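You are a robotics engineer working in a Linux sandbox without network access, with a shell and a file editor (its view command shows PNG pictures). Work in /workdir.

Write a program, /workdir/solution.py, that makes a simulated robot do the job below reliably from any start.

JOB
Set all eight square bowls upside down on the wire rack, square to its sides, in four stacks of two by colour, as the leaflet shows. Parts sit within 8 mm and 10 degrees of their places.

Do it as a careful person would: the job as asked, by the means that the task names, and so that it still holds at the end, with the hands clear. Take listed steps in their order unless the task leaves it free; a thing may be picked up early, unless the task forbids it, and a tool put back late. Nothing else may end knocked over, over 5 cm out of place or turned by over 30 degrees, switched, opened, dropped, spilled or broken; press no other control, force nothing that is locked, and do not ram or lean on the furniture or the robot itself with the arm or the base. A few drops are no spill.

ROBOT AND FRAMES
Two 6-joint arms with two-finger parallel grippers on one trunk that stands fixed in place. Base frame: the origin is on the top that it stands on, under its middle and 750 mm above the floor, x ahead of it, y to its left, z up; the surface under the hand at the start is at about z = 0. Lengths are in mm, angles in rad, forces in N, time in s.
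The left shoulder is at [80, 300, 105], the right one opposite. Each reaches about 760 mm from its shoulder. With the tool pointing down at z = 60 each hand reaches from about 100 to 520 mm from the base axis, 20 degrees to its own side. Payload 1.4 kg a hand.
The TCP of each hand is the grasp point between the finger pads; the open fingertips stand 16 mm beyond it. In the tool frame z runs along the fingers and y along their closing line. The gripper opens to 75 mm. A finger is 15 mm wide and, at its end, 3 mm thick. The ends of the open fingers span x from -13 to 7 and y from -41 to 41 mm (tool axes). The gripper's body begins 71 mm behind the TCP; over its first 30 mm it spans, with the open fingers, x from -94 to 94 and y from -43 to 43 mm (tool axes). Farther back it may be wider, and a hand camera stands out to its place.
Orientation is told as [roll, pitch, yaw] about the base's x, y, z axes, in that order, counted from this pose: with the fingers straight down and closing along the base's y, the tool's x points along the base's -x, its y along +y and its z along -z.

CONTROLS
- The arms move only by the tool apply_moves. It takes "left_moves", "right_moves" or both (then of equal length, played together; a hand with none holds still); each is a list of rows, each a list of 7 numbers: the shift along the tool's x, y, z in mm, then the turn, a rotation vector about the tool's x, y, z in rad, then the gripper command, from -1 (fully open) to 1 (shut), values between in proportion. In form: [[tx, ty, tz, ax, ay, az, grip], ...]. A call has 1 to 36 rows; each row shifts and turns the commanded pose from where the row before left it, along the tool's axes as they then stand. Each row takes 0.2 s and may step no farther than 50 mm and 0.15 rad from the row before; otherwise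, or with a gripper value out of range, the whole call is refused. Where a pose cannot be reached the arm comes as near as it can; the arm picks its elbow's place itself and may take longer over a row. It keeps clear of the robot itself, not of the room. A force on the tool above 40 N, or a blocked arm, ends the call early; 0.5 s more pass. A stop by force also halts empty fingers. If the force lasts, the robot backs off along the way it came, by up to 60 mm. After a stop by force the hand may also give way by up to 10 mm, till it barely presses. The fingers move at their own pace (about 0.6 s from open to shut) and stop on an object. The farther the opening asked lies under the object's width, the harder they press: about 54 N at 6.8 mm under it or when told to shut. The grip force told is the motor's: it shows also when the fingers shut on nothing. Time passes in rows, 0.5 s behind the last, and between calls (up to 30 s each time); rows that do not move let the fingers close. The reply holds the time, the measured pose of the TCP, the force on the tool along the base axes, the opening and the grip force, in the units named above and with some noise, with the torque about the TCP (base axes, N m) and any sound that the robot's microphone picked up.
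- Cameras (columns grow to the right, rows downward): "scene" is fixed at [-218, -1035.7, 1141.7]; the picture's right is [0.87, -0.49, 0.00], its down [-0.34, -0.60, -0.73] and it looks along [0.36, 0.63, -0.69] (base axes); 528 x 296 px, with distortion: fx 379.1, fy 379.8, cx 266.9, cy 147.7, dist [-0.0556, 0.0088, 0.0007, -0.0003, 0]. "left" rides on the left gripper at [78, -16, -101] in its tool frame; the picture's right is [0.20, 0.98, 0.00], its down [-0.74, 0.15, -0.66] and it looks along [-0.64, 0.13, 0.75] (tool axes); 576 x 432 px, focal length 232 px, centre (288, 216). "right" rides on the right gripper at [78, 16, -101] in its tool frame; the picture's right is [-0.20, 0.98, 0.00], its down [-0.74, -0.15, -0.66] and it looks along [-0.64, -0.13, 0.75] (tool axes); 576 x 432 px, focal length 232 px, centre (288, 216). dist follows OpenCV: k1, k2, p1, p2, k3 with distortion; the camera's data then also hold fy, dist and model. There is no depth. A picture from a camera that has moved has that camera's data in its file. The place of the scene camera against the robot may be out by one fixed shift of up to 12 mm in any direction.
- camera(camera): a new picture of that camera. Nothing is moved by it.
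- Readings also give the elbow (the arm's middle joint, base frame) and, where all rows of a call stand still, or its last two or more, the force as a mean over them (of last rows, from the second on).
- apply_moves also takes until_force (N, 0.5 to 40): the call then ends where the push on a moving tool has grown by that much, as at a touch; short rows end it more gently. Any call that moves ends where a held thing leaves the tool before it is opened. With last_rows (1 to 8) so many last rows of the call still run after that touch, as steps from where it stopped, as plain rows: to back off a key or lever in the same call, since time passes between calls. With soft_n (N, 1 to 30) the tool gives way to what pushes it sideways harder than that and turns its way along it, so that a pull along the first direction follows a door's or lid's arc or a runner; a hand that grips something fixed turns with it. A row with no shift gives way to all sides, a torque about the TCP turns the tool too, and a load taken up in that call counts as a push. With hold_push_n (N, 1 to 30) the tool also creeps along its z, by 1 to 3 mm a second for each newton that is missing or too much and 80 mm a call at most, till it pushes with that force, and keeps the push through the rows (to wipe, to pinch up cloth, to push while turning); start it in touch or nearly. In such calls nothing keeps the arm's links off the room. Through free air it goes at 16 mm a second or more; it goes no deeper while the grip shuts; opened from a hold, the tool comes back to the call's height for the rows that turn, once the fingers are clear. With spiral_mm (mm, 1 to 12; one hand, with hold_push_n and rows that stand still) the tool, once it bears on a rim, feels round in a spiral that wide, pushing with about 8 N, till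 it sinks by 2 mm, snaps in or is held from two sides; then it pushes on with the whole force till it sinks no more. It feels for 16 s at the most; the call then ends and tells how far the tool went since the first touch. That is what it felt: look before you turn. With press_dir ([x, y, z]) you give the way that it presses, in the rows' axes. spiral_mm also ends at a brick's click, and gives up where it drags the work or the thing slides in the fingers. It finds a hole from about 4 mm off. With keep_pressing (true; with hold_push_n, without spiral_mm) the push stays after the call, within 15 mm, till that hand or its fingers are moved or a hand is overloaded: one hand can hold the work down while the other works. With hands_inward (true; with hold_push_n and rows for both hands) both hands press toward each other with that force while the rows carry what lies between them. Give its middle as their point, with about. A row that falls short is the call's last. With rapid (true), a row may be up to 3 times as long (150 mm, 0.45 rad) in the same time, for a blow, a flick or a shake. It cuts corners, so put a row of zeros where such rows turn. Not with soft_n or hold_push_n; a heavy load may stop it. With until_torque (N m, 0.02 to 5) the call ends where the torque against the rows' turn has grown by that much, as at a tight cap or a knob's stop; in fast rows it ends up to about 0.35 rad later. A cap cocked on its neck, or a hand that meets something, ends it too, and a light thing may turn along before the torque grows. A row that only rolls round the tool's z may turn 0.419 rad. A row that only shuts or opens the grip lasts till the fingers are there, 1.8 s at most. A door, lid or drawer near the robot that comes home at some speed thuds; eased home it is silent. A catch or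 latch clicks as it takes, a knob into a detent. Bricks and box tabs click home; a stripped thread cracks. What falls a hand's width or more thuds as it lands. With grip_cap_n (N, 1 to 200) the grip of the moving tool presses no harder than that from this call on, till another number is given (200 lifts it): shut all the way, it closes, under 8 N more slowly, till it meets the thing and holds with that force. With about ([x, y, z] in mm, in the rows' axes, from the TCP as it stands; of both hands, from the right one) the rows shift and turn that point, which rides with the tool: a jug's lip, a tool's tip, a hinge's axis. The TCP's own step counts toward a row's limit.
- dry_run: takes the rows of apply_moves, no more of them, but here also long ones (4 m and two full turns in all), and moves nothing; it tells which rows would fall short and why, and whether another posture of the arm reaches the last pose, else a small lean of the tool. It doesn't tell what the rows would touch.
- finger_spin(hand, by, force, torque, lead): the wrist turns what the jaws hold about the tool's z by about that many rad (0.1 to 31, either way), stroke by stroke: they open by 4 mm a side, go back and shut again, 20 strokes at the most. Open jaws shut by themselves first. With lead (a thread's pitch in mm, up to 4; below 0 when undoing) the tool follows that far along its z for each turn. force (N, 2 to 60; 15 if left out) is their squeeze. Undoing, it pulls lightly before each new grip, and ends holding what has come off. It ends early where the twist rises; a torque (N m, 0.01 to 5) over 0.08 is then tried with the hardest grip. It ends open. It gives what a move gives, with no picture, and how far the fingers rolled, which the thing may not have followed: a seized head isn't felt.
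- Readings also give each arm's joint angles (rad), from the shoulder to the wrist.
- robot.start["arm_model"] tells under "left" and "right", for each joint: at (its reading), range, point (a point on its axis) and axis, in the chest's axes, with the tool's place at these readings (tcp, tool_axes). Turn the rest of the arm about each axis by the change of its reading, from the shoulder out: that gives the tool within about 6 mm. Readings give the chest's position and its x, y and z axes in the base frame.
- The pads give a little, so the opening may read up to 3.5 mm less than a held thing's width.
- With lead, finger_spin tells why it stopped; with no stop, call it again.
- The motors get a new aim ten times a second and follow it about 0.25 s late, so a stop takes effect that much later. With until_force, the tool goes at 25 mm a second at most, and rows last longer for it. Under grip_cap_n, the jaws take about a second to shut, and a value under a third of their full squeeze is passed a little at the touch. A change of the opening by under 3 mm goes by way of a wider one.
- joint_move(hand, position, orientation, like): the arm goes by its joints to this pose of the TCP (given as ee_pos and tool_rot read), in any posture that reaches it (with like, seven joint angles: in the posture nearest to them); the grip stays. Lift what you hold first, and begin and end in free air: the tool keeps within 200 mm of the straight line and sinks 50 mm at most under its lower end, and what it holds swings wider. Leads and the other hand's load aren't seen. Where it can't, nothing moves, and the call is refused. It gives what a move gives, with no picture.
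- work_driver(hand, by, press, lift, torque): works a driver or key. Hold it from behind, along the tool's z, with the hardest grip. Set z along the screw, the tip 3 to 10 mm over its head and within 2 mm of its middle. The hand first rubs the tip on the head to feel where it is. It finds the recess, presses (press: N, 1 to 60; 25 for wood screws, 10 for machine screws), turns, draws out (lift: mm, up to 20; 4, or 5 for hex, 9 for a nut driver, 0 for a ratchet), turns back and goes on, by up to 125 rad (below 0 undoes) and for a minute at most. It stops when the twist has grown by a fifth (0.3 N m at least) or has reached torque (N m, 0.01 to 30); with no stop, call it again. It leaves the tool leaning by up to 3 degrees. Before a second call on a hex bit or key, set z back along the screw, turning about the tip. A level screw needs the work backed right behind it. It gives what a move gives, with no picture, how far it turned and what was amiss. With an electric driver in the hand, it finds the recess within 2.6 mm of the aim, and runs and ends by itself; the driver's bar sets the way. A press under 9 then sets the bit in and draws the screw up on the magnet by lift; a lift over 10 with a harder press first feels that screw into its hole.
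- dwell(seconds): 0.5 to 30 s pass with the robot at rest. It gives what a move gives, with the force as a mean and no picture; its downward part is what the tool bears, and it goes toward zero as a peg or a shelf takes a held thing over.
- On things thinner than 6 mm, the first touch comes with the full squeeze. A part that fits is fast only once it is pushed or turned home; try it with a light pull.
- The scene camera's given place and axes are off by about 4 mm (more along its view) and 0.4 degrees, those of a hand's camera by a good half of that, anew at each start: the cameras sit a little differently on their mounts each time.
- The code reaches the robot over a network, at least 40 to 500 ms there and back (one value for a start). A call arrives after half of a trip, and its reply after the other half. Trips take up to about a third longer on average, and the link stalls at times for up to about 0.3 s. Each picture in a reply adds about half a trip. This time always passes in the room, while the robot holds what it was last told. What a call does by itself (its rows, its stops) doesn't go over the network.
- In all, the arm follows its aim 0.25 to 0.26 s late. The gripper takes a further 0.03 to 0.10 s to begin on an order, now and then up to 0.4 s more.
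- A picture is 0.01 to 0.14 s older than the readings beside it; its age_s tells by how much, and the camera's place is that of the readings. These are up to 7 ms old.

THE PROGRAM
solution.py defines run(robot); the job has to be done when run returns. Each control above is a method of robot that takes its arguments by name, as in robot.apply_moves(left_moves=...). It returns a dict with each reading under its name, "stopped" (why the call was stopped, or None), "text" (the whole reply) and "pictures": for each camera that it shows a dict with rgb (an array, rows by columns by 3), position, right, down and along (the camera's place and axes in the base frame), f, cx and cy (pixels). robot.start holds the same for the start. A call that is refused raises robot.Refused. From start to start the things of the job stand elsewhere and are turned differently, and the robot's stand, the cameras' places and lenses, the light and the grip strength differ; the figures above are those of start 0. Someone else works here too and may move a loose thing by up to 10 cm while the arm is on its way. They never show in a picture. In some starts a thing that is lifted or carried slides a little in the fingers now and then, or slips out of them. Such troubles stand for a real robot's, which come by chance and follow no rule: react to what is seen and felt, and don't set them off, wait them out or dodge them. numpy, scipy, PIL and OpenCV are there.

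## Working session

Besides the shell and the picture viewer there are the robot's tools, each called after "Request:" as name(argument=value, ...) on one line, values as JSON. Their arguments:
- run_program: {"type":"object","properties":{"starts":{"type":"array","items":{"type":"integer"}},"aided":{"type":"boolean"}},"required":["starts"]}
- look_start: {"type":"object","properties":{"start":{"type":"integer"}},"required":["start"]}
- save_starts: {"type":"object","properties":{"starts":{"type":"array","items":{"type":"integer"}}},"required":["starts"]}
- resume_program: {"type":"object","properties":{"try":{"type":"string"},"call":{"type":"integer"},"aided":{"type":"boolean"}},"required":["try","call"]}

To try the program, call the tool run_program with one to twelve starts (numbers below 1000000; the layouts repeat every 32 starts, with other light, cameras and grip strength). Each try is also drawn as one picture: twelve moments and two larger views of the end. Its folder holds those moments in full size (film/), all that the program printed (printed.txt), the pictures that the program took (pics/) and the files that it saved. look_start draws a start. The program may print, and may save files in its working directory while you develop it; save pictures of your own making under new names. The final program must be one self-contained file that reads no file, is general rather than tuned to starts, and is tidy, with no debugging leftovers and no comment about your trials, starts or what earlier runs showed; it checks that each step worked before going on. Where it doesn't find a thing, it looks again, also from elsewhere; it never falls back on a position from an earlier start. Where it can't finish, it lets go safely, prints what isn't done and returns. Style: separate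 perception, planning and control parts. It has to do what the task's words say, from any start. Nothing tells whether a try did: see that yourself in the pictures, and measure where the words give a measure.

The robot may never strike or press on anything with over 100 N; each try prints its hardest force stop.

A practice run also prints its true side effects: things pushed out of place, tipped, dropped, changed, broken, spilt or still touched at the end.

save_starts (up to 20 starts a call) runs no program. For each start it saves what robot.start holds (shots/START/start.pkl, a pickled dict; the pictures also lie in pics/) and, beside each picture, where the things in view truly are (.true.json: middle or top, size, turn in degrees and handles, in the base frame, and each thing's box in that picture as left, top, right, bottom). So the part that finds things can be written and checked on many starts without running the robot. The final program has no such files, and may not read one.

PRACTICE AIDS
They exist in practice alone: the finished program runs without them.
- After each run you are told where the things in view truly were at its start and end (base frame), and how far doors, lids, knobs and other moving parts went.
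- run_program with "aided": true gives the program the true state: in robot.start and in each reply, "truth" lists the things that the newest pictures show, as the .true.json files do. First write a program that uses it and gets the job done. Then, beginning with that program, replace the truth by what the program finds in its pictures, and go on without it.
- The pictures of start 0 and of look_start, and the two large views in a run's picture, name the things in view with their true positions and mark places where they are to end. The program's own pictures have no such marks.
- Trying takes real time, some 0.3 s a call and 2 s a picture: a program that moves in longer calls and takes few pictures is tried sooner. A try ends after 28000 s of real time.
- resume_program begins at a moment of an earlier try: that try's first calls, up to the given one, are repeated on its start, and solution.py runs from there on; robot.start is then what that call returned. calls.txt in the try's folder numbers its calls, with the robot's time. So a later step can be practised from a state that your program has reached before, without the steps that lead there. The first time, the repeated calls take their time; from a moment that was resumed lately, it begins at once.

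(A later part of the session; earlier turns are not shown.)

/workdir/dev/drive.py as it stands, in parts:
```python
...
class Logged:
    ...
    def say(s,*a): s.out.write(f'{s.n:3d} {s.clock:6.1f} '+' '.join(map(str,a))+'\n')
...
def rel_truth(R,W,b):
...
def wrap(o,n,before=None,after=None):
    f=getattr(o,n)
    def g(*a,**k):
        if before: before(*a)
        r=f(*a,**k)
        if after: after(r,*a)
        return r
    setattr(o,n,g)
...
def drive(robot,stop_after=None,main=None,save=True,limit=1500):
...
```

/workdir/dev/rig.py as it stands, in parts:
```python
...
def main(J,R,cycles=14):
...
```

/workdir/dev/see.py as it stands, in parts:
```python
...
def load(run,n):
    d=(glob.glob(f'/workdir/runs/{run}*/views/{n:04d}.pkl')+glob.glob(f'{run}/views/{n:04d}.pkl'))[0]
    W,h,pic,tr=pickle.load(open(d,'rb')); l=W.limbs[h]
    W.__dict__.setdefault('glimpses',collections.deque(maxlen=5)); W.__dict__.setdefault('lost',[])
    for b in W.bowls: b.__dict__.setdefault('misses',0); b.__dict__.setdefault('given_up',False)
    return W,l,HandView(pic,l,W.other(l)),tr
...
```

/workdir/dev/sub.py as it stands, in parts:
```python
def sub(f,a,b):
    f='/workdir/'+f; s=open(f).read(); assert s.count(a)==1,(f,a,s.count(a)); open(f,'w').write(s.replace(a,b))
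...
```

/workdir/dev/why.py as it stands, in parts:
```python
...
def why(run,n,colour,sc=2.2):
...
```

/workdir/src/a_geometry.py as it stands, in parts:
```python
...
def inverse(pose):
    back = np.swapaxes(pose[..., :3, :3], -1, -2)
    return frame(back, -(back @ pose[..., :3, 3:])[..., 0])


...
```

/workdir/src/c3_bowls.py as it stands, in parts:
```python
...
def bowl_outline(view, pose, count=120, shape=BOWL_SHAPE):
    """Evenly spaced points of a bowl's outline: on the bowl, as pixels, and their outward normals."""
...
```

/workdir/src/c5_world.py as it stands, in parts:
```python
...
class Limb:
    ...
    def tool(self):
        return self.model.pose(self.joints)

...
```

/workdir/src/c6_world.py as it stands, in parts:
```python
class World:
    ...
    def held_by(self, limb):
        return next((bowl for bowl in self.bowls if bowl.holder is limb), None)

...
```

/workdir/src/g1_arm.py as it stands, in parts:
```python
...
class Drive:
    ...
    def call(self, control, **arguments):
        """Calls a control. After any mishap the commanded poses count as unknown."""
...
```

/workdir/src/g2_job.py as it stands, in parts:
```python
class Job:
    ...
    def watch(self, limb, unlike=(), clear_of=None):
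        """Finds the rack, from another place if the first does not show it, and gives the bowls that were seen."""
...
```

```bash
cd /workdir; cat src/g2_job.py; cat dev/drive.py; cat dev/snap.sh dev/build.py
```

```text
class Job:
    """Does the job step by step, each chosen from what is known of the world at that moment."""

    MOST_STEPS, MOST_SEARCH_LOOKS = 200, 160

    def __init__(self, robot):
        self.robot = robot
        self.world = World(robot.start)
        self.planner = Planner(self.world)
        self.drive = Drive(robot, self.world)
        self.limbs = list(self.world.limbs.values())
        self.grasps, self.ways_out = {}, {}
        self.search_from = [limb.tool[:3, 3] for limb in self.limbs]
        self.search_looks, self.inspected = 0, False

    def way_out(self, limb):
        """What is left of the straight way by which a hand leaves a tight place."""
        way = self.ways_out[limb]
        passed = len(way) > 1 and apart(limb.tool, way[-1])[0] < apart(way[0], way[-1])[0]
        return way[1:] if passed else way

    def back_out(self, limb):
        way = self.way_out(limb)
        del self.ways_out[limb]
        self.drive.glide(limb, *way)

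    def travel(self, limb, joints):
        if limb in self.ways_out:
            leaving = straight(limb, *self.way_out(limb))
            route = self.planner.route(limb, leaving[-1], joints)
            del self.ways_out[limb]
            paces = np.repeat([1.5 * SLOW, BRISK], [len(leaving), len(route)])
            self.drive.follow(limb, np.vstack([leaving, route]), paces)
        elif np.abs(joints - limb.joints).max() > 0.03:
            self.drive.follow(limb, self.planner.route(limb, limb.joints, joints))

    def come_near(self, limb, pose, grasp):
        """Goes to where the last, straight stretch to a bowl's pose begins."""
        self.travel(limb, limb.model.joints(pose @ grasp.at(FAR)))
        self.ways_out[limb] = list(pose @ grasp.at([NEAR, FAR]))

    def make_room(self, limb, tools=None):
        """Folds the other arm away, clear of these poses of the tool."""
        other = self.world.other(limb)
        postures = limb.joints if tools is None else np.vstack([limb.joints, limb.model.joints(tools)])
        self.travel(other, self.planner.rest(other, postures))

    def view(self, limb):
        return HandView(self.robot.camera(camera=limb.name)["pictures"][limb.name], limb, self.world.other(limb))

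    def look(self, limb, bowl=None):
        """Takes a picture, and tells whether a bowl was found in it."""
        return bowl in self.world.sight_bowls(self.view(limb), bowl)

    def watch(self, limb, unlike=(), clear_of=None):
        """Finds the rack, from another place if the first does not show it, and gives the bowls that were seen."""
        unlike = list(unlike)
        for _ in range(4):
            self.travel(limb, self.planner.rack_viewpoint(limb, unlike, clear_of))
            view = self.view(limb)
            if self.world.sight_rack(view) or self.world.sight_rack(view, widely=True):
                return self.world.sight_bowls(view)
            unlike.append(limb.joints)
        raise Setback("the rack is not to be seen")

    def calibrate(self):
        """Lets each hand see the rack in several postures."""
        for limb in self.limbs:
            self.drive.follow(limb, RESTS[limb.name][:1])
        for limb in self.limbs:
            postures = []
            self.make_room(limb)
            for _ in range(4):
                self.watch(limb, unlike=postures)
                postures.append(limb.joints)

    def inspect(self):
        """Looks at the rack with each hand in turn until every stack has been seen; forgets bowls that never show."""
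        world, seen, postures = self.world, [], []
        for limb in 3 * sorted(self.limbs, key=lambda limb: -limb.tool[0, 3]):
            seen += self.watch(limb, unlike=postures * (len(postures) > 1))
            postures.append(limb.joints)
            unseen = [bowl for bowl in world.uncovered() if world.on_rack(bowl) and bowl not in seen]
            if len(postures) > 1 and not unseen and not world.doubtful():
                break
        for bowl in unseen:
            world.forget(bowl)
        self.inspected = not unseen

    def search(self):
        """Looks the table over, from where the missing bowls are likeliest outward."""
        world, postures = self.world, []
        for _ in range(2):
            spots = self.planner.spots_to_search(self.search_from)
            while len(spots) and world.missing() and self.search_looks < self.MOST_SEARCH_LOOKS:
                limb = world.limbs["left" if spots[0, 1] > 0 else "right"]
                self.make_room(limb)
                try:
                    self.travel(limb, self.planner.viewpoint(limb, spots[0], 340, 1.05, postures))
                except NoWay:
                    spots = spots[1:]
                    continue
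                postures.append(limb.joints)
                view = self.view(limb)
                self.search_looks += 1
                if spots[0, 2] > DECK:
                    world.sight_rack(view)
                world.sight_bowls(view)
                spots = spots[1:][~view.in_plain_sight(spots[1:])]
        self.search_from = []

    def examine(self, bowl):
        """Looks again at a bowl that no hand can take, and gives it up if it stays so."""
        limb, postures, seen = self.world.limbs["left" if bowl.middle[1] > 0 else "right"], [], False
        self.make_room(limb)
        for _ in range(3):
            self.travel(limb, self.planner.viewpoint(limb, bowl.middle, 280, 0.9, postures))
            postures.append(limb.joints)
            seen |= self.look(limb, bowl)
            if bowl not in self.world.bowls or self.planner.picks(bowl):
                return
        if seen:
            print(f"neither hand can take the {bowl.colour} bowl")
            bowl.given_up = True
        else:
            self.world.forget(bowl)

    def approach(self, limb, bowl, grasp):
        """Brings the open fingers round a bowl, looking twice on the way. Gives the bowl's pose."""
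        pose = bowl.pose
        self.drive.grip(limb, grasp.opening)
        self.come_near(limb, pose, grasp)
        if grasp.by_base:
            self.drive.glide(limb, pose @ grasp.at(CLEAR))
        for gap, leeway in ((NEAR, 16), (0.0, 7)):
            seen = self.look(limb, bowl)
            if bowl not in self.world.bowls or not (seen or gap or len(bowl.tried) > 2):
                raise Setback(f"the {bowl.colour} bowl is not seen where it was")
            planned, pose = pose, alike(bowl.pose, pose)
            if max(apart(pose, planned)) > leeway:
                raise Setback(f"the {bowl.colour} bowl lies elsewhere than planned")
            self.ways_out[limb][0] = pose @ grasp.at(NEAR)
            if gap or not grasp.by_base:
                self.drive.glide(limb, pose @ grasp.at(gap))
                self.drive.settle(limb, pose @ grasp.at(gap), 2.0)
            else:
                self.drive.press(limb, pose @ grasp.tool)
        return pose

    def grip(self, limb, bowl, grasp):
        """Closes the fingers on a bowl. A grip on the base that feels shallow has centred them, and is taken deeper."""
        pose = self.approach(limb, bowl, grasp)
        self.grasps[limb] = grasp
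        for tries_left in (3, 2, 1, 0) if grasp.by_base else (0,):
            self.drive.grip(limb, grasp.closing)
            firm = grasp.firm(limb.width) or not tries_left
            if grasp.by_base:
                self.drive.relax(*filter(None, (limb, bowl.holder)))
            if firm and grasp.holds(limb.width - 2.5 * grasp.by_base):
                return
            if tries_left:
                deeper = 3.5 + max(73 - limb.width, 0)
                self.drive.grip(limb, grasp.opening)
                self.drive.press(limb, shift(*deeper * pose[:3, 2]) @ limb.tool)
        raise Setback(f"the fingers found no hold on the {bowl.colour} bowl")

    def check_hold(self, limb, bowl):
        """Feels and sees how a bowl sits in the fingers, and gives the picture."""
        if not bowl.grasp.holds(limb.width):
            raise Setback(f"the {bowl.colour} bowl has slipped")
        view = self.view(limb)
        self.world.track(view, bowl)
        return view

    def check_seat(self, limb, bowl, seat):
        """Sees that a held bowl can still go to its seat, and gives that as it is now."""
        if not self.world.rack_unchanged(self.check_hold(limb, bowl)):
            self.watch(self.world.other(limb), clear_of=limb.joints)
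        planned, seat = seat, alike(self.planner.seat(bowl), seat)
        if not self.planner.is_next(bowl) or max(apart(planned, seat)) > 8:
            raise Setback("what is on the rack has shifted")
        return seat

    def take(self, bowl):
        """Takes up a bowl that lies on the table or on the rack, or shifts it if that is all it needs."""
        world, planner = self.world, self.planner
        if len(bowl.tried) > 5:
            world.forget(bowl)
            raise Setback(f"the {bowl.colour} bowl has to be found anew")
        limb, grasp = planner.pick(bowl)
        only_shift, bowl.from_rack = planner.needs_only_a_shift(bowl), world.on_rack(bowl)
        bowl.tried.append(grasp)
        self.make_room(limb, bowl.pose @ grasp.way)
        self.inspected = self.inspected and not bowl.from_rack
        self.grip(limb, bowl, grasp)
        bowl.taken(limb, grasp)
        bowl.shifts = bowl.shifts + 1 if only_shift else 0
        if only_shift:
            self.straighten(limb, bowl)
        else:
            self.back_out(limb)
            self.check_hold(limb, bowl)

    def straighten(self, limb, bowl):
        """Shifts a gripped bowl to its place without lifting it off, so that one nested under it goes along."""
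        upper = bool(self.planner.lower_twin(bowl))
        place = alike(self.planner.aim(bowl.colour, upper), bowl.pose)
        goal = shift(z=2) @ place @ bowl.grasp.held
        self.drive.glide(limb, shift(z=max(bowl.middle[2] - place[2, 3], 0)) @ goal, goal)
        self.ways_out[limb] = list(place @ bowl.grasp.at([NEAR, FAR]))
        self.drive.settle(limb, goal, 1.5)
        self.let_go(limb, bowl, place)
        if upper:
            self.world.pair_up(bowl, True)

    def let_go(self, limb, bowl, pose):
        """Opens the fingers on a bowl that is just above that pose. A base that sticks in them is twisted free."""
        grasp, tool, bowl.tried = bowl.grasp, limb.tool, []
        for twist in (0.25, -0.25, 0.35, -0.35):
            held, bowl.local, bowl.holder, bowl.doubt, bowl.sightings = bowl.local, pose, None, doubt(3, 4), 0
            self.drive.grip(limb, grasp.opening)
            if not grasp.by_base:
                return
            self.drive.glide(limb, self.ways_out[limb][0])
            self.drive.grip(limb, grasp.closing)
            if not grasp.holds(limb.width):
                return
            print(f"the {bowl.colour} bowl sticks in the open fingers")
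            bowl.local, bowl.holder = held, limb
            self.drive.glide(limb, tool)
            self.drive.grip(limb, grasp.opening)
            self.drive.glide(limb, tool @ turn(y=twist), tool)
        raise Setback(f"the {bowl.colour} bowl does not come off")

    def set_down(self, limb, bowl):
        """Sets a held bowl on the table, for the hand that needs it."""
        pose, way = self.planner.spot(limb, bowl)
        self.make_room(limb, pose @ way.way)
        self.come_near(limb, pose, way)
        self.world.sight_bowls(self.check_hold(limb, bowl))
        if self.planner.crowding(pose, bowl):
            raise Setback("something is in the way on the table")
        self.drive.glide(limb, *pose @ as_held(bowl, way).at([NEAR, 3.0]))
        self.let_go(limb, bowl, pose)
        self.back_out(limb)
        bowl.support = 0.0
        self.look(limb, bowl)

    def lower(self, limb, bowl, seat, way):
        """Lets a bowl that hangs above its seat down on it, and looks at the outcome."""
        self.inspected = False
        self.ways_out[limb] = list(seat @ way.at([NEAR, FAR]))
        seat, way = self.check_seat(limb, bowl, seat), as_held(bowl, way)
        if max(apart(seat @ way.at(NEAR), self.ways_out[limb][0])) > 16:
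            raise Setback(f"the {bowl.colour} bowl has slid in the fingers")
        self.ways_out[limb][0] = seat @ way.at(NEAR)
        goal = seat @ shift(z=-8.0 if self.planner.stack(bowl.colour) else -5.0) @ way.tool
        self.drive.glide(limb, shift(z=14) @ goal, goal)
        self.drive.settle(limb, goal, 2.5, tries=2)
        self.let_go(limb, bowl, seat)
        self.inspect()

    def stack(self, limb, bowl):
        """Carries a bowl by its base to its seat."""
        seat, way = self.planner.way_to_seat(limb, as_held(bowl), self.planner.seat(bowl) @ QUARTERS)
        self.make_room(limb, seat @ way.way)
        self.come_near(limb, seat, way)
        self.drive.glide(limb, seat @ way.at(CLEAR))
        self.lower(limb, bowl, seat, way)

    def present(self, limb, bowl, pose, seat):
        """Holds a pinched bowl out at a pose above its seat, after a look from higher up."""
        planned = pose @ inverse(bowl.local)
        self.make_room(limb, planned)
        self.travel(limb, limb.model.joints(shift(z=CLEAR) @ planned))
        self.check_seat(limb, bowl, seat)
        tool = pose @ inverse(bowl.local)
        if max(apart(tool, planned)) > 7:
            raise Setback(f"the {bowl.colour} bowl has slid in the fingers")
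        self.ways_out[limb] = [limb.tool]
        self.drive.glide(limb, tool)
        self.drive.settle(limb, tool, 3.0)

    def hand_over(self, giver, bowl):
        """Passes a pinched bowl to the other hand. Its grip on the base is slight, so it has only a short way to go."""
        taker, pinch = self.world.other(giver), bowl.grasp
        pose, seat, grasp = self.planner.hand_over(giver, bowl)
        _, way = self.planner.way_to_seat(taker, grasp, seat[None])
        bowl.tried.append(grasp)
        self.present(giver, bowl, pose, seat)
        self.inspected = False
        self.grip(taker, bowl, grasp)
        self.drive.grip(giver, LOOSE)
        if not grasp.holds(taker.width - 1.5):
            raise Setback(f"the grip on the base of the {bowl.colour} bowl does not bear it")
        bowl.taken(taker, grasp)
        self.ways_out = {taker: self.ways_out[taker][-1:], giver: withdrawal(giver.tool)}
        self.drive.part(giver, pinch.opening, self.ways_out[giver], taker, seat @ shift(z=-NEAR) @ grasp.held)
        del self.ways_out[giver]
        self.lower(taker, bowl, seat, way)

    def pass_on(self, bowl):
        """Takes a held bowl to its place if it can go there now, else to the table."""
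        by_placer = bowl.holder is self.planner.placer(bowl)
        fit_to_go = bowl.grasp.by_base if by_placer else not bowl.grasp.by_base and bowl.grasp.firm(bowl.holder.width)
        if self.planner.is_next(bowl) and fit_to_go and len(bowl.tried) < 4:
            try:
                return (self.stack if by_placer else self.hand_over)(bowl.holder, bowl)
            except NoWay as setback:
                print(setback)
                self.recover()
        if bowl.holder is not None and bowl in self.world.bowls:
            self.set_down(bowl.holder, bowl)

    def step(self):
        """Does what is next; tells whether there was anything."""
        world, planner = self.world, self.planner
        held = [bowl for bowl in world.bowls if bowl.holder is not None]
        self.search_from += world.lost
        world.lost = []
        if held:
            self.pass_on(held[0])
        elif not self.inspected or world.doubtful():
            self.inspect()
        elif world.missing() and self.search_from:
            self.search()
        elif all(bowl.given_up for bowl in planner.wanted()):
            return False
        elif bowl := planner.next_bowl():
            self.take(bowl)
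        else:
            self.examine(next(bowl for bowl in planner.wanted() if not bowl.given_up))
        return True

    def recover(self):
        """After a setback: closes on what should be held, notes what has dropped, and leaves tight places."""
        for limb in filter(self.world.held_by, self.limbs):
            self.drive.grip(limb, self.grasps[limb].closing)
            if not self.grasps[limb].holds(limb.width):
                self.world.drop(limb)
        for limb, grasp in self.grasps.items():
            if self.world.held_by(limb) is None:
                self.drive.grip(limb, grasp.opening)
        self.inspected = self.inspected and not self.world.lost
        for limb in sorted(self.ways_out, key=lambda limb: self.world.held_by(limb) is not None):
            self.back_out(limb)
        for limb in filter(self.world.held_by, self.limbs):
            self.check_hold(limb, self.world.held_by(limb))

    def attempt(self, action):
        """Does something and recovers if it fails; gives its result, or True after a setback."""
        try:
            return action()
        except Setback as setback:
            print(setback)
        for _ in range(3):
            try:
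                self.recover()
                break
            except Setback as setback:
                print(setback)
        return True

    def finish(self):
        for bowl in self.world.bowls:
            if bowl.holder is not None:
                self.attempt(lambda: self.set_down(bowl.holder, bowl))
        for limb in self.limbs:
            self.attempt(lambda: self.make_room(limb))
        undone = ORDER if self.world.rack is None else self.planner.undone()
        for colour, layer in undone:
            print(f"not done: the {('lower', 'upper')[layer]} {colour} bowl is not in its place")
        if not undone:
            print("all eight bowls are in their places")

    def run(self):
        for _ in range(3):
            if not self.attempt(self.calibrate):
                self.inspected = True
                break
        for _ in range(self.MOST_STEPS):
            if self.world.rack is None or not self.attempt(self.step):
                break
        self.finish()


def run(robot):
    Job(robot).run()
from lib import *
import lib, traceback
class Logged:
    def __init__(s,robot):
        s._r=robot; s.start=robot.start; s.Refused=robot.Refused; s.n=0; s.clock=0; s.truth=robot.start.get('truth'); s.out=open('trace.txt','w',buffering=1); s.pic=None; s.last=robot.start
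        s.moves=open('moves.jsonl','w',buffering=1)
    def say(s,*a): s.out.write(f'{s.n:3d} {s.clock:6.1f} '+' '.join(map(str,a))+'\n')
    def __getattr__(s,name):
        f=getattr(s._r,name)
        def g(**k):
            s.n+=1; r=f(**k)
            if name=='camera': s.truth=r.get('truth'); s.pic=r['pictures'][k['camera']]; return r
            s.clock=r['clock']; s.last=r
            odd=[l for l in r['text'].split('\n') if l.split(':')[0] not in ('clock','chest position','chest axes') and not l.startswith(('left_','right_')) and 'allow a turn' not in l and l.strip()]
            if r['stopped'] or odd: s.say('!!',name,r['left_grip_width'],r['right_grip_width'],str(r['stopped'])[:70],[o[:90] for o in odd if o!=r['stopped']])
            return r
        return g
def rel_truth(R,W,b):
    if not R.truth or W.rack is None: return ''
    rk=[t for t in R.truth if 'rack' in t['name']]
    if rk: R.rack=shift(*rk[0]['centre'][:2])@turn(z=np.radians(rk[0]['yaw']+90))
    if 'rack' not in R.__dict__: return ''
    p=(inverse(W.rack)@b.pose); ts=[t for t in R.truth if 'square' in t['name']]
    if not ts: return 'no truth'
    t=min(ts,key=lambda t:np.linalg.norm(carry(inverse(R.rack),t['centre'])-p[:3,3])); c=carry(inverse(R.rack),t['centre'])
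    return f"est {p[:3,3].round(1)} tilt {np.degrees(np.arccos(np.clip(p[2,2],-1,1))):.0f} err {(p[:3,3]-c).round(1)} ttilt {t['tilt']}"
def wrap(o,n,before=None,after=None):
    f=getattr(o,n)
    def g(*a,**k):
        if before: before(*a)
        r=f(*a,**k)
        if after: after(r,*a)
        return r
    setattr(o,n,g)
def clean(W):
    W2=copy.copy(W); W2.__dict__={k:x for k,x in W.__dict__.items() if not callable(x)}; W2.glimpses=collections.deque(maxlen=5); return W2
def drive(robot,stop_after=None,main=None,save=True,limit=1500):
    R=Logged(robot); J=Job(R); W=J.world; os.makedirs('views',exist_ok=True); S={}
    lib.print=lambda *a: (R.say('PRINT',*a),print(R.n,*a))
    def name(x): return getattr(x,'name',None) or getattr(x,'colour','')
    for n in ('take','hand_over','set_down','stack','lower','examine','search','inspect','recover'):
        wrap(J,n,lambda *a,n=n: R.say('==',n,*map(name,a)))
    def snap(v,limb): pickle.dump((clean(W),limb.name,R.pic,R.truth),open(f'views/{R.n:04d}.pkl','wb'))
    if save: wrap(J,'view',after=snap)
    if not hasattr(lib,'_fr'): lib._fr=lib.fit_rack; lib._find=lib.find_rack
    def fr(*a): S['rack']=r=lib._fr(*a); return r
    def find(*a): S['rack']=r=lib._find(*a); return r
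    lib.fit_rack,lib.find_rack=fr,find
    def racked(tag):
        def after(ok,v,*a):
            f=S.pop('rack',None)
            if f: R.say(' ',tag,v.limb.name,ok,f'{f.matched:.3f} seen {f.seen:.2f}',deg(step_between(S['p0'],v.pose)),W.calibration.state[36:].round(2))
        return after
    wrap(W,'sight_rack',lambda v,*a: S.update(p0=v.pose),racked('rack')); wrap(W,'rack_unchanged',lambda v,*a: S.update(p0=v.pose),racked('hover'))
    wrap(W,'fit',after=lambda f,*a: S.setdefault('fits',[]).append(f))
    wrap(W,'note_bowl',after=lambda r,v,b,f: S.update(noted=f))
    def tracked(r,v,b):
        fs=S.pop('fits',[]); f=S.pop('noted',None) or (max(fs,key=lambda f:f.matched) if fs else None)
        if r is not None or f:
            R.say('  trk',v.limb.name,b.colour,r,f'm {f.matched:.2f} s {f.seen:.2f} n{len(fs)}' if f else '',rel_truth(R,W,b),('inhand',deg(step_between(b.grasp.held,inverse(b.local))).tolist(),'w',float(b.holder.width)) if b.holder else b.support)
    wrap(W,'track',lambda *a: (S.pop('fits',0),S.pop('noted',0)),tracked)
    wrap(W,'discover',after=lambda b,v,c: b and R.say('  new',v.limb.name,c,f'm {S["noted"].matched:.2f} s {S["noted"].seen:.2f}',rel_truth(R,W,b),b.support))
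    D=J.drive
    wrap(D,'grip',lambda l,o: S.update(o=D.openings[l],t=R.clock),lambda r,l,o: o!=S['o'] and R.say('  grip',l.name,o,l.width,R.last[l.name+'_grasp_force'],R.last[l.name+'_contact_force'],f'{R.clock-S["t"]:.1f}s','other',W.other(l).width))
    wrap(D,'part',lambda *a: S.update(t=R.clock),lambda r,g,o,away,l,goal: R.say('  part',l.name,l.width,R.last[l.name+'_grasp_force'],np.round(apart(l.tool,goal),1),f'{R.clock-S["t"]:.1f}s'))
    wrap(D,'settle',lambda l,g,*w: S.update(s0=(R.n,np.round(apart(l.tool,g),1))),lambda r,l,g,*w: R.say('  settle',l.name,R.n-S['s0'][0],S['s0'][1],np.round(apart(l.tool,g),1),R.last[l.name+'_contact_force']))
    def played(r,cs):
        for l,c in cs.items(): R.moves.write(json.dumps(dict(n=R.n,t=R.clock,hand=l.name,rows=len(c),q0=S['q0'][l].tolist(),cmd=np.array(c)[-3:].tolist(),q=l.joints.tolist(),sag=D.sags[l].tolist(),w=float(l.width),held=W.held_by(l) is not None,force=list(map(float,R.last[l.name+'_contact_force']))))+'\n')
    wrap(D,'play',lambda cs: S.update(q0={l:l.joints for l in cs}),played)
    wrap(D,'relax',after=lambda r,l,*o: R.say('  relax',l.name,l.width,R.last[l.name+'_grasp_force'],R.last[l.name+'_contact_force']))
    P=J.planner
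    wrap(P,'hand_over',after=lambda r,*a: R.say('  plan',f'tilt {np.degrees(np.arccos(r[0][2,2])):.0f}',(r[0]-r[1])[:3,3].round(),f'turn {apart(r[0],r[1])[1]:.0f}'))
    if not hasattr(lib,'_route'): lib._route=lib.Space.route
    def route(sp,a,b,*r):
        path,lack=lib._route(sp,a,b,*r); rm=sp.room(path)
        if rm.min()<3 or lack>12: R.say('  route',f'ends {rm[0]:.0f} {rm[-1]:.0f} min {rm.min():.0f} at {rm.argmin()} lack {lack:.0f}')
        return path,lack
    lib.Space.route=route
    def late(*a):
        if R.clock>limit: raise KeyboardInterrupt
    wrap(J,'view',late)
    if stop_after: J.MOST_STEPS=stop_after
    try: main(J,R) if main else J.run()
    except KeyboardInterrupt: lib.print('dev time limit')
    except Exception: R.say(traceback.format_exc()); print(traceback.format_exc()[-900:])
    R.say('cal',np.degrees(W.calibration.state[:6]).round(1),W.calibration.state[6:9].round(1),np.degrees(W.calibration.state[18:24]).round(1),W.calibration.state[24:27].round(1))
    return J
# usage: sh dev/snap.sh [steps]  -> dev solution.py running a snapshot of src with logging
d=/workdir/snap/$(date +%H%M%S); mkdir -p $d; cp /workdir/src/*.py $d/
cat > /workdir/solution.py <<X
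import sys, os; sys.path.insert(0,'/workdir/dev'); os.environ['SRC']='$d'
from drive import drive
def run(robot): drive(robot,${1:-60})
X
import glob
parts=[open(f).read().strip('\n') for f in sorted(glob.glob('/workdir/src/*.py'))]
open('/workdir/solution.py','w').write('\n\n\n'.join(parts)+'\n')
```

```bash
cd /workdir/dev; cat see.py why.py mock.py; (time TR=1 STEPS=60 python mock.py 0) 2>&1 | tail -20
```

```text
from lib import *
import lib
def load(run,n):
    d=(glob.glob(f'/workdir/runs/{run}*/views/{n:04d}.pkl')+glob.glob(f'{run}/views/{n:04d}.pkl'))[0]
    W,h,pic,tr=pickle.load(open(d,'rb')); l=W.limbs[h]
    W.__dict__.setdefault('glimpses',collections.deque(maxlen=5)); W.__dict__.setdefault('lost',[])
    for b in W.bowls: b.__dict__.setdefault('misses',0); b.__dict__.setdefault('given_up',False)
    return W,l,HandView(pic,l,W.other(l)),tr
def show(run,ns,cols=2,sc=1.0,over=True):
    ims=[]
    for n in ns:
        W,l,v,tr=load(run,n); im=overlay(v,W,sc) if over else cv2.resize(v.rgb[::-1,::-1,::-1].astype('u1'),None,fx=sc,fy=sc)
        cv2.putText(im,f'{n} {l.name}',(5,18),0,.6,(0,0,255),2); ims.append(im)
    grid(ims,cols)
def crop(v,X,im,sc,size=130):
    c=v.project(X[:3,3]); c=(c+.5)*sc
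    return cv2.getRectSubPix(im,(int(2*size*sc),int(1.6*size*sc)),tuple(map(float,c)))[::-1,::-1].copy()
if __name__=='__main__':
    ns=list(map(int,sys.argv[2:])); show(sys.argv[1],ns,1 if len(ns)==1 else 2 if len(ns)<5 else 3,2. if len(ns)==1 else 1.,not os.environ.get('RAW'))
from see import *
def why(run,n,colour,sc=2.2):
    W,l,v,tr=load(run,n); b=max([b for b in W.bowls if b.colour==colour and not any(W.covers(u,b) for u in W.bowls)],key=lambda b:(b.holder is not None)*(os.environ.get('HELD') is not None)*999-np.linalg.norm(v.own(b.middle))+300*W.on_rack(b)*(os.environ.get('TABLE') is None))
    inner=W.nested_under(b); sh=BOWL_SHAPE if inner is None else PAIR_SHAPE; fit=W.fit(v,b,doubt(3,2),[inner],sh)
    im=cv2.resize((255*(v.rgb[...,::-1].clip(0,255)/255)**.8).astype('u1'),None,fx=sc,fy=sc,interpolation=cv2.INTER_CUBIC)
    lk=cv2.cvtColor(cv2.resize((v.likeness(colour).clip(0,1)*255).astype('u1'),None,fx=sc,fy=sc),cv2.COLOR_GRAY2BGR)
    _,px,nr=bowl_outline(v,fit.pose,shape=sh); g,t=find_bowl_edges(v,colour,px,nr,2); seen=v.shows(px+4*nr)&v.shows(px-4*nr)
    for p,gg,tt,s in zip(px,g,t,seen):
        for i in (im,lk): cv2.circle(i,tuple(np.round((p+.5)*sc-.5).astype(int)),1,(255,255,0) if not s else (0,255,0) if tt>.4 and abs(gg)<1.5 else (0,0,255),-1)
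    size=232*62/fit.pose[2,3]; o=[cv2.resize(crop(v,fit.pose,i,sc,size),(380,304)) for i in (im,lk)]
    cv2.putText(o[0],f'{run[-6:]} {n} {fit.matched:.2f}',(5,18),0,.6,(0,0,255),2); return np.hstack(o)
if __name__=='__main__':
    grid([why(a.split(':')[0],int(a.split(':')[1]),a.split(':')[2]) for a in sys.argv[1:]],2)
"""crude offline robot for logic tests"""
from lib import *
RGB={'pink':(215,125,125),'yellow':(215,170,50),'green':(95,190,40),'blue':(70,135,190)}
class Mock:
    class Refused(Exception): pass
    def __init__(s,i,seed=0,trouble=0.0):
        s.rng=np.random.default_rng(seed+i); st=shot(i); s.trouble=trouble
        s.told={h:Kinematics(st,h) for h in HANDS}
        s.true={h:s.told[h].corrected(Calibration.ARM*s.rng.standard_normal(18)*np.r_[.3,.3,.3,1,1,1,[.6]*12]) for h in HANDS}
        s.q={h:Limb(st,h).joints for h in HANDS}; s.cmd=dict(s.q); s.w={h:75. for h in HANDS}; s.g={h:75. for h in HANDS}
        s.mount={h:Limb(st,h).told_mount for h in HANDS}
        t=truth(i); cols=['yellow']*2+['pink']*2+['green']*2+['blue']*2
        s.rack=shift(*[x for x in t if 'rack' in x['name']][0]['centre'][:2])
        s.bowls=[dict(c=c,pose=resting(*x['centre'][:2],0,np.radians(x['yaw']),True),by={}) for c,x in zip(cols,[x for x in t if 'square' in x['name']])]
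        s.time=0; s.calls=0; s.pics=0; s.least=99; s.events=[]
        s.start=dict(st); s.start.update(s.reply()); s.start['pictures']={h:s.picture(h) for h in HANDS}
    def tool(s,h): return s.true[h].pose(s.q[h])
    def reply(s,stopped=None):
        r=dict(stopped=stopped,text=stopped or "",clock=s.time,left_grasp_force=0,right_grasp_force=0,left_contact_force=[0,0,0],right_contact_force=[0,0,0])
        for h in HANDS:
            p=s.told[h].pose(s.q[h]); r[h+'_ee_pos']=p[:3,3]; r[h+'_tool_rot']=Rotation.from_matrix(p[:3,:3]@TOOL_DOWN).as_euler('xyz'); r[h+'_grip_width']=s.w[h]; r[h+'_joint angles']=[0]*7
        return r
    def picture(s,h):
        eye=inverse(s.tool(h)@s.mount[h]); items=[]; K=2
        def px(p): return np.round(((p[:,:2]/p[:,2:]*232+[288,216])*K-.5).clip(-9000,9000)*8).astype(np.int32)
        def body(p,c):
            p=carry(eye,p); d=np.linalg.norm(p.mean(0)); p=p[p[:,2]>10]
            if len(p)>2: items.append((d,cv2.convexHull(px(p)),c))
        for b in s.bowls: body(carry(b['pose'],BOWL_SHAPE),RGB[b['c']])
        for bar in RACK_BARS:
            ax=np.argmax(bar[1]-bar[0]); m=np.linspace(bar[0,ax],bar[1,ax],6)
            for a,b in zip(m,m[1:]):
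                c=bar.copy(); c[:,ax]=a,b; body(carry(s.rack,lattice(*c.T)),(120,120,120))
        for a,b in RACK_WIRES:
            m=np.linspace(a,b,4)
            for u,v in zip(m,m[1:]):
                n=len(items); body(carry(s.rack,np.vstack([u+lattice(*[(-1,1)]*3),v+lattice(*[(-1,1)]*3)])),(130,130,130))
                if len(items)>n: items[-1]=(items[-1][0]+70,)+items[-1][1:]
        for g in HANDS:
            for p in hand_bodies(s.w[g]): body(carry(s.tool(g),p),(30,30,30))
        im=np.full((432*K,576*K,3),190,np.uint8)
        for d,hull,c in sorted(items,key=lambda x:-x[0]): cv2.fillConvexPoly(im,hull,c,shift=3)
        im=cv2.resize(im,(576,432),interpolation=cv2.INTER_AREA); P=s.told[h].pose(s.q[h])@s.mount[h]
        return dict(rgb=im,f=232.,cx=288.,cy=216.,position=P[:3,3],right=P[:3,0],down=P[:3,1],along=P[:3,2])
    def camera(s,camera): s.pics+=1; return dict(pictures={camera:s.picture(camera)})
    def joint_move(s,hand,position,orientation,like):
        s.calls+=1; s.time+=.8; s.cmd[hand]=s.told[hand].joints(frame(Rotation.from_euler('xyz',orientation).as_matrix()@TOOL_DOWN,position)); return s.reply()
    def fall(s,b,scatter=0):
        p=b['pose']; up=p[2,2]>0; xy=p[:2,3]+scatter*s.rng.standard_normal(2); e=p[:2,np.argmin(abs(p[2,:2]))]; yaw=np.arctan2(e[1],e[0])
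        if scatter>10: up=s.rng.random()<.5
        for _ in range(200):
            loc=carry(inverse(s.rack),[*xy,0])[:2]; sup=DECK if (abs(loc)<RACK_HALF-[0,20]).all() and p[2,3]>DECK else 0.
            near=[o for o in s.bowls if o is not b and abs(o['pose'][2,3]-22-sup)<15 and np.abs(carry(inverse(o['pose']),[*xy,0])[:2]).max()<92]
            if near and np.linalg.norm(near[0]['pose'][:2,3]-xy)<12 and (near[0]['pose'][2,2]>0)==up: b['pose']=shift(z=10)@near[0]['pose']; return
            if not near and (sup or (abs(loc)>RACK_HALF+50).any() or not scatter): break
            if not scatter: s.events.append('set on other'); break
            xy=xy+8*s.rng.standard_normal(2)
        if not scatter and abs(p[2,3]-22-sup-3)>5: s.events.append(f'release height {p[2,3]-22-sup:.1f}')
        b['pose']=resting(*xy,sup,yaw,up)
    def apply_moves(s,grip_cap_n=None,rapid=False,**k):
        s.calls+=1; s.time+=.5; assert len({len(r) for r in k.values()})==1 and all(1<=len(r)<=36 for r in k.values())
        for h,row in [(n[:-6],r) for rs in zip(*k.values()) for n,r in zip(k,rs)]:
            row=np.array(row); s.time+=.2/len(k)
            if not (np.linalg.norm(row[:3])<=50*(1+2*rapid) and np.linalg.norm(row[3:6])<=.15*(1+2*rapid)): raise s.Refused(f'row {row}')
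            c=s.told[h].joints(stepped(s.told[h].pose(s.cmd[h]),row[:6]))
            if s.told[h].slack(c)<-.001: s.events.append('out of reach'); return s.reply('out of reach')
            s.cmd[h]=c; play=np.array([4,5,11,10,8,5])*1e-3; before=s.tool(h); s.q[h]=np.clip(s.q[h],c-play,c+play); T=s.tool(h)
            g=37.5*(1-row[6]); held=[b for b in s.bowls if h in b['by']]
            for b in held:
                b['pose']=T@b['by'][h]
                if s.rng.random()<s.trouble*apart(before,T)[0]/3000 and len(b['by'])==1:
                    if s.rng.random()<.5:
                        b['by'][h]=turn(y=s.rng.normal(0,.1))@shift(s.rng.normal(0,2),0,0)@b['by'][h]; s.events.append('slide')
                    else:
                        b['by']={}; s.fall(b,5 if T[2,3]<100 or s.rng.random()<.4 else 40); s.w[h]=g; s.events.append('drop'); return s.reply(f'stopped ({h} hand): the held thing left')
            if g>s.g[h]+1:
                s.w[h]=g
                for b in held:
                    del b['by'][h]
                    if not b['by']: s.fall(b)
            elif g<s.g[h]-1:
                s.w[h]=g
                for b in s.bowls:
                    L=inverse(b['pose'])@T; tip=carry(L,[4,0,15])
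                    if g<10 and 38<np.abs(L[:2,3]).max()<51 and 8<L[2,3]<28: b['by'][h]=inverse(L); s.w[h]=3.6
                    if 55<g<70 and np.hypot(*tip[:2])<9 and -11<tip[2]<2:
                        b['by'][h]=inverse(shift(0,0,-9-tip[2])@L); s.w[h]=73.1; s.events.append(('cup',tip.round(1))) if abs(tip[2]+5.5)>4.5 else 0
            s.g[h]=g
            m,r=s.true[h].balls(s.q[h],hand_balls(h,s.w[h])); o=OTHER[h]; m2,r2=s.true[o].balls(s.q[o],hand_balls(o,s.w[o]))
            gs=[rack_distance(m,s.rack)-r,ball_distance(m,m2,r2)-r,m[:,2]-r,*[bowl_distance(m[:21],b['pose'])-r[:21] for b in s.bowls if not b['by']]]
            gap=min(g.min() for g in gs)
            if gap<3 and os.environ.get('V'): k=int(np.argmin([g.min() for g in gs])); print(f'   {s.time:.0f} tight',h,round(gap,1),'thing',k,'ball',gs[k].argmin(),m[gs[k].argmin()].round(),s.q[h].round(2))
            for b in held:
                if b['by'] and abs(b['pose'][2,2])<.95: gap=min(gap,rack_distance(carry(b['pose'],BOWL_SHAPE),s.rack).min())
            s.least=min(s.least,gap)
        return s.reply()
    def verdict(s):
        out=[]
        for c in STACKS:
            for k,b in enumerate(sorted([b for b in s.bowls if b['c']==c],key=lambda b:b['pose'][2,3])):
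                P=s.rack@resting(*STACKS[c],DECK+10*k,0,False); out.append(apart(P,alike(b['pose'],P)))
        return np.array(out).max(0).round(1)
if __name__=='__main__':
    import lib; lib.EDGE_LOSS=-.25
    from drive import drive
    tr=float(os.environ.get('TR',0))
    for i in map(int,sys.argv[1:]):
        d=f'/tmp/mock{i}'; os.system(f'rm -rf {d}; mkdir -p {d}'); os.chdir(d)
        m=Mock(i,int(os.environ.get('SEED',0)),tr); t=time.time(); drive(m,int(os.environ.get('STEPS',0)),save=bool(os.environ.get('SAVE')))
        print('==',i,m.verdict(),f'robot {m.time:.0f}s calls {m.calls} pics {m.pics} cpu {time.time()-t:.0f} least {m.least:.1f}',m.events,flush=True)
113 the green bowl has slipped from the left hand
113 stopped (left hand): the held thing left
143 the green bowl has slipped from the right hand
143 stopped (right hand): the held thing left
158 the green bowl is not seen where it was
169 the green bowl is not seen where it was
211 the green bowl has slipped from the right hand
211 stopped (right hand): the held thing left
394 the green bowl has slipped from the right hand
394 stopped (right hand): the held thing left
428 the green bowl has slipped from the left hand
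428 stopped (left hand): the held thing left
479 the yellow bowl has slipped from the right hand
479 stopped (right hand): the held thing left
488 all eight bowls are in their places
== 0 [2.  0.1] robot 725s calls 347 pics 141 cpu 86 least -2.7 ['drop', 'drop', 'drop', 'slide', 'drop', 'drop', 'drop']

real	1m27.435s
user	1m48.113s
sys	0m5.404s
```

```bash
cd /workdir/dev; cat sub.py lib.py | head -80; cat last.sh; python - <<'E'
from sub import *
sub('drive.py',"('take','hand_over','set_down','stack','lower','examine','search','inspect','recover')","('take','hand_over','set_down','stack','lower','examine','search','inspect','recover','straighten')")
sub('drive.py',"    wrap(W,'discover',","""    def studied(r,v,b):
        f=S.pop('noted',None) if b in W.bowls else S.get('noted')
        if len(b.views)>1 or r: R.say('  std',v.limb.name,b.colour,r,len(b.views),f'm {f.matched:.2f} s {f.seen:.2f}' if f and r else '',rel_truth(R,W,b) if r else '')
    wrap(W,'study',lambda *a: S.pop('noted',0),studied)
    wrap(W,'discover',""")
sub('see.py',"b.__dict__.setdefault('misses',0); b.__dict__.setdefault('given_up',False)","[b.__dict__.setdefault(k,v) for k,v in dict(given_up=False,views=[],shifts=0,from_rack=False).items()]")
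sub('why.py',"_,px,nr=bowl_outline(v,fit.pose,shape=sh)","fit.pose=inverse(v.pose)@fit.pose; _,px,nr=bowl_outline(v,fit.pose,shape=sh)")
E
ls /workdir/runs | tail -20; sed -n 1,5p /workdir/runs/035_start8/calls.txt; grep -n "==" /workdir/runs/035_start8/trace.txt | sed -n 30,50p
```

```text
def sub(f,a,b):
    f='/workdir/'+f; s=open(f).read(); assert s.count(a)==1,(f,a,s.count(a)); open(f,'w').write(s.replace(a,b))
def between(f,a,b,new):
    f='/workdir/'+f; s=open(f).read(); i=s.index(a); j=s.index(b,i) if b else len(s); open(f,'w').write(s[:i]+new+s[j:])
import glob, pickle, json, sys, time, os
for _f in sorted(glob.glob(os.environ.get('SRC','/workdir/src')+'/*.py')):
    exec(compile(open(_f).read(), _f, 'exec'), globals())
np.set_printoptions(precision=3, suppress=True, linewidth=170)
def shot(i): return pickle.load(open(f'/workdir/shots/{i}/start.pkl','rb'))
def truth(i): return json.load(open(f'/workdir/shots/{i}/pics/000_scene.true.json'))['things']
def deg(v): return np.round(np.asarray(v)*[1,1,1,57.3,57.3,57.3],1)
def grid(ims,cols,out='/tmp/a.png'):
    ims=list(ims)
    while len(ims)%cols: ims.append(np.zeros_like(ims[0]))
    cv2.imwrite(out,np.vstack([np.hstack(ims[i:i+cols]) for i in range(0,len(ims),cols)]))
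def overlay(view,world,sc=1.0,mask=False,flip=True):
    im=cv2.resize((255*(view.rgb[...,::-1].clip(0,255)/255)**.8).astype('u1'),None,fx=sc,fy=sc,interpolation=cv2.INTER_CUBIC)
    def dot(q,c):
        if abs(q).max()<2000: cv2.circle(im,tuple(np.round((q+.5)*sc-.5).astype(int)),1 if sc>2 else 0,c,-1)
    if mask:
        m=cv2.resize(view.hidden,None,fx=sc,fy=sc,interpolation=cv2.INTER_NEAREST); im[(m>0)&(cv2.erode(m,np.ones((3,3)))==0)]=(255,255,0)
    if world.rack is not None:
        X=inverse(view.pose)@world.rack
        for a,c,r in rack_lines(inverse(X)[:3,3]):
            p=carry(X,np.linspace(a,c,30)); p=p[p[:,2]>20]
            for q in view.project(p): dot(q,(0,0,255) if r==0 else (0,255,255))
    for b in world.bowls:
        X=inverse(view.pose)@b.pose
        if X[2,3]>55:
            for q in bowl_outline(view,X,80)[1]: dot(q,(255,0,255))
    return im[::-1,::-1].copy() if flip else im
ls -d /workdir/runs/*_start* | tail -${1:-1}
026_start6
027_start6
028_start6
029_start0
029_start3
029_start6
029_start7
030_start6
031_start6
032_start6
033_start6
034_start6
035_start10
035_start11
035_start12
035_start13
035_start3
035_start6
035_start8
035_start9
1 1.0 s joint_move
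2 3.6 s apply_moves
3 4.8 s joint_move
4 7.4 s apply_moves
5 10.6 s apply_moves
281:279  564.8 == take pink
291:289  580.2 == hand_over right pink
307:311  619.0 == lower left pink  
313:318  627.3 == inspect
325:322  637.9 == take pink
331:332  655.0 == recover
332:333  657.5 == inspect
345:337  664.4 == take pink
355:352  686.7 == set_down left pink
360:360  703.0 == inspect
374:366  720.6 == take pink
382:378  741.5 == stack left pink
383:380  748.5 == lower left pink  
389:387  757.1 == inspect
400:391  765.7 == take pink
408:403  786.5 == stack left pink
412:404  790.6 == recover
415:405  791.8 == inspect
428:411  801.7 == search
453:465  927.6 == take green
460:474  942.4 == set_down right greenTraceback (most recent call last):
  File "<stdin>", line 2, in <module>
  File "/workdir/dev/sub.py", line 2, in sub
    f='/workdir/'+f; s=open(f).read(); assert s.count(a)==1,(f,a,s.count(a)); open(f,'w').write(s.replace(a,b))
                       ~~~~^^^
FileNotFoundError: [Errno 2] No such file or directory: '/workdir/drive.py'
```

```bash
cd /workdir/dev; python - <<'E'
from sub import *
sub('dev/drive.py',"('take','hand_over','set_down','stack','lower','examine','search','inspect','recover')","('take','hand_over','set_down','stack','lower','examine','search','inspect','recover','straighten')")
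sub('dev/drive.py',"    wrap(W,'discover',","""    def studied(r,v,b):
        f=S.get('noted')
        if len(b.views)>1 or r: R.say('  std',v.limb.name,b.colour,r,len(b.views),f'm {f.matched:.2f} s {f.seen:.2f}' if f and r else '',rel_truth(R,W,b) if r else '')
    wrap(W,'study',after=studied)
    wrap(W,'discover',""")
sub('dev/see.py',"b.__dict__.setdefault('misses',0); b.__dict__.setdefault('given_up',False)","[b.__dict__.setdefault(k,v) for k,v in dict(given_up=False,views=[],shifts=0,from_rack=False).items()]")
sub('dev/why.py',"_,px,nr=bowl_outline(v,fit.pose,shape=sh)","fit.pose=inverse(v.pose)@fit.pose; _,px,nr=bowl_outline(v,fit.pose,shape=sh)")
sub('src/g2_job.py',"grasp, tool, bowl.tried = bowl.grasp, limb.tool, []","grasp, tool, bowl.tried, bowl.views = bowl.grasp, limb.tool, [], []")
E
sed -n 305,332p /workdir/runs/035_start8/trace.txt; sed -n 316,326p /workdir/runs/035_start8/calls.txt; ls /workdir/runs/035_start8/views | sed -n 110,135p | tr '\n' ' '; cat rig.py | head -40
```

```text
310  614.9   grip right 6.0 7.0 0.0 [-0.4, -1.7, 0.8] 1.5s other 72.8
311  619.0   part left 72.7 53.7 [1.1 0.2] 4.1s
311  619.0 == lower left pink  
312  619.0   trk left pink True m 0.89 s 0.59 n1 est [ 47.2  62.9 205.6] tilt 178 err [-0.8  0.9  0.6] ttilt 179 ('inhand', [-2.0, 0.5, 0.9, 0.7, -1.8, 0.1], 'w', 72.7)
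312  619.0   hover left True 0.168 seen 0.17 [-0.2 -0.2 -0.2  0.1  0.  -0. ] [394.27 -40.57  -0.01]
315  623.0   settle left 2 [3.8 0.8] [1.9 0.4] [1.3, -1.4, -0.4]
316  624.5   grip left 75.0 74.9 0.2 [-1.2, 1.3, -3.3] 1.5s other 35.8
318  627.3   grip left 67.0 66.8 0.1 [2.6, -1.1, 0.3] 1.3s other 35.8
318  627.3 == inspect
320  632.4   rack left True 0.099 seen 0.45 [-3.6 -2.4 -0.8 -0.5  0.5  0.3] [394.21 -40.42  -0.01]
320  632.4   trk left yellow True m 0.99 s 0.97 n1 est [-50.8  64.1 173.1] tilt 180 err [-0.8  1.1  2.1] ttilt 180 149.4
320  632.4   trk left green True m 0.94 s 0.74 n1 est [-47.9 -52.1 171.5] tilt 180 err [0.1 0.9 0.5] ttilt 180 149.4
320  632.4   trk left pink True m 0.87 s 0.66 n2 est [ 41.6  67.  187. ] tilt 176 err [-6.4  3.   2. ] ttilt 171 None
320  632.4   trk left blue True m 0.95 s 0.76 n1 est [ 49.8 -54.9 179.5] tilt 180 err [-0.2  1.1 -1.5] ttilt 180 159.4
320  632.4   trk left yellow True m 0.99 s 1.00 n1 est [-162.4  266.1   24.5] tilt 1 err [-4.4  4.1  2.5] ttilt 0 0.0
322  637.9   rack right True 0.134 seen 0.50 [-2.2  0.3  1.1  0.3  0.1 -0.1] [393.96 -41.04  -0.01]
322  637.9   trk right green True m 0.96 s 0.96 n1 est [-48.3 -53.1 170.8] tilt 180 err [-0.3 -0.1 -0.2] ttilt 180 149.4
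322  637.9   trk right blue True m 0.97 s 0.53 n1 est [ 50.  -56.6 179.5] tilt 179 err [ 0.  -0.6 -1.5] ttilt 180 159.4
322  637.9   trk right yellow True m 0.96 s 0.93 n1 est [-49.6  62.9 171.2] tilt 179 err [ 0.4 -0.1  0.2] ttilt 180 149.4
322  637.9   trk right pink True m 0.85 s 0.83 n1 est [ 41.4  60.7 187.3] tilt 177 err [-6.6 -3.3  2.3] ttilt 171 None
322  637.9 == take pink
324  645.1   grip left 75.0 75.0 0.1 [1.6, -2.4, 3.3] 1.2s other 35.8
327  649.9   trk left pink True m 0.84 s 0.62 n17 est [ 40.   66.5 184.4] tilt 177 err [-8.   2.5 -0.6] ttilt 171 None
331  655.0   settle left 3 [9.6 0.6] [1.7 0.4] [2.6, -3.1, 3.7]
332  655.0   trk left pink True m 0.84 s 0.62 n17 est [ 47.   67.1 181.3] tilt 180 err [-1.   3.1 -3.7] ttilt 171 159.4
332  655.0 PRINT the pink bowl lies elsewhere than planned
332  655.0 == recover
333  657.5 == inspect
316 626.0 s apply_moves
317 627.3 s apply_moves
318 632.4 s apply_moves
319 632.7 s camera
320 637.9 s apply_moves
321 638.2 s camera
322 643.9 s apply_moves
323 645.1 s apply_moves
324 648.4 s apply_moves
325 649.9 s apply_moves
326 650.2 s camera
0426.pkl 0429.pkl 0431.pkl 0433.pkl 0435.pkl 0437.pkl 0439.pkl 0442.pkl 0444.pkl 0446.pkl 0448.pkl 0450.pkl 0452.pkl 0455.pkl 0457.pkl 0459.pkl 0461.pkl 0463.pkl 0465.pkl 0467.pkl 0470.pkl 0474.pkl 0476.pkl 0480.pkl 0484.pkl 0486.pkl from drive import *
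import lib
def main(J,R,cycles=14):
    D,W,P=J.drive,J.world,J.planner; relax=D.relax; grip=D.grip; S=dict(k=0,on=True)
    def rel(*limbs):
        if S['k']%3!=2: return relax(*limbs)
        l=limbs[0]
        if l.width<72.7 or len(limbs)<2: return relax(*limbs)
        R.say('  norelax')
    D.relax=rel
    def gr(l,o):
        if o!=LOOSE: return grip(l,o)
        t=W.other(l); w0,p0=t.width,t.tool; S['k']+=1
        try: grip(l,o); lost=False
        except Setback: lost=True
        R.say('RIG',S['k']-1,'relax' if (S['k']-1)%3!=2 else 'none',t.name,w0,'->',t.width,'LOST'*lost,'jump',apart(p0,t.tool)[0].round(1))
        if S['k']>=cycles: grip(l,0.0); raise KeyboardInterrupt
        if lost or S['k']%5:
            W.held_by(l).tried=[]; raise Setback('rig')
    D.grip=gr
    J.run()
```

```bash
cd /workdir; grep -n "resume" -r dev/*.py | head; ls runs/034_start6 | head -20; cat runs/034_start6/solution.py 2>/dev/null | head -60; cat solution.py
```

```text
dev/rec.py:25:def resume(robot,run,n):
calls.txt
film
film.png
printed.txt
solution.py
import sys; sys.path.insert(0,'/workdir/dev')
from expo import *
def run(robot):
    e=E(robot)
    e.grip('left',0,grip_cap_n=5)
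    e.grip('right',75); e.grip('right',67)
    e.grip('left',36); e.dwell(2)
    e.move('right',np.array([0,0,-10.]),2); e.dwell(5)
import sys, os; sys.path.insert(0,'/workdir/dev'); os.environ['SRC']='/workdir/snap/132635'
from drive import drive
def run(robot): drive(robot,200)
```

```bash
cd /workdir/dev; cat >> drive.py <<'E'
def resumed(robot,run,n,main=None,limit=400,steps=60):
    """go on from the world that was known at picture n of a run"""
    import see
    W=see.load(run,n)[0]; keep=lib.World; lib.World=lambda start: W
    def go(J,R):
        lib.World=keep; J.search_from=[]; J.drive.call('dwell',seconds=.5); R.limit=R.clock+limit
        for l in J.limbs:
            b=W.held_by(l); J.drive.openings[l]=b.grasp.closing if b else float(np.clip(round(l.width),0,75))
            if b: J.grasps[l]=b.grasp
        J.calibrate=lambda: None; J.watch(max(J.limbs,key=lambda l:l.tool[0,3])) if not any(b.holder for b in W.bowls) else 0
        main(J,R) if main else J.run()
    return drive(robot,steps,go)
E
python - <<'E'
from sub import *
sub('dev/drive.py',"if R.clock>limit: raise","if R.clock>R.__dict__.get('limit',limit): raise")
sub('dev/drive.py',"        J.calibrate=lambda: None; J.watch(max(J.limbs,key=lambda l:l.tool[0,3])) if not any(b.holder for b in W.bowls) else 0\n","        J.calibrate=lambda: None; J.inspect_first=True\n")
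sub('dev/drive.py',"J.calibrate=lambda: None; J.inspect_first=True","J.calibrate=lambda: True")
sub('dev/drive.py',"R=Logged(robot); J=Job(R)","R=Logged(robot); J=lib.Job(R)")
E
cat > res.sh <<'E'
# usage: sh dev/res.sh RUN N [limit]
d=/workdir/snap/$(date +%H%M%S); mkdir -p $d; cp /workdir/src/*.py $d/
cat > /workdir/solution.py <<X
import sys, os; sys.path.insert(0,'/workdir/dev'); os.environ['SRC']='$d'
from drive import resumed
def run(robot): resumed(robot,'$1',$2,limit=${3:-150})
X
E
sh res.sh 035_start8 320 120; grep -n "" /workdir/runs/035_start8/calls.txt | sed -n 319,319p
```

```text
319:319 632.7 s camera
```

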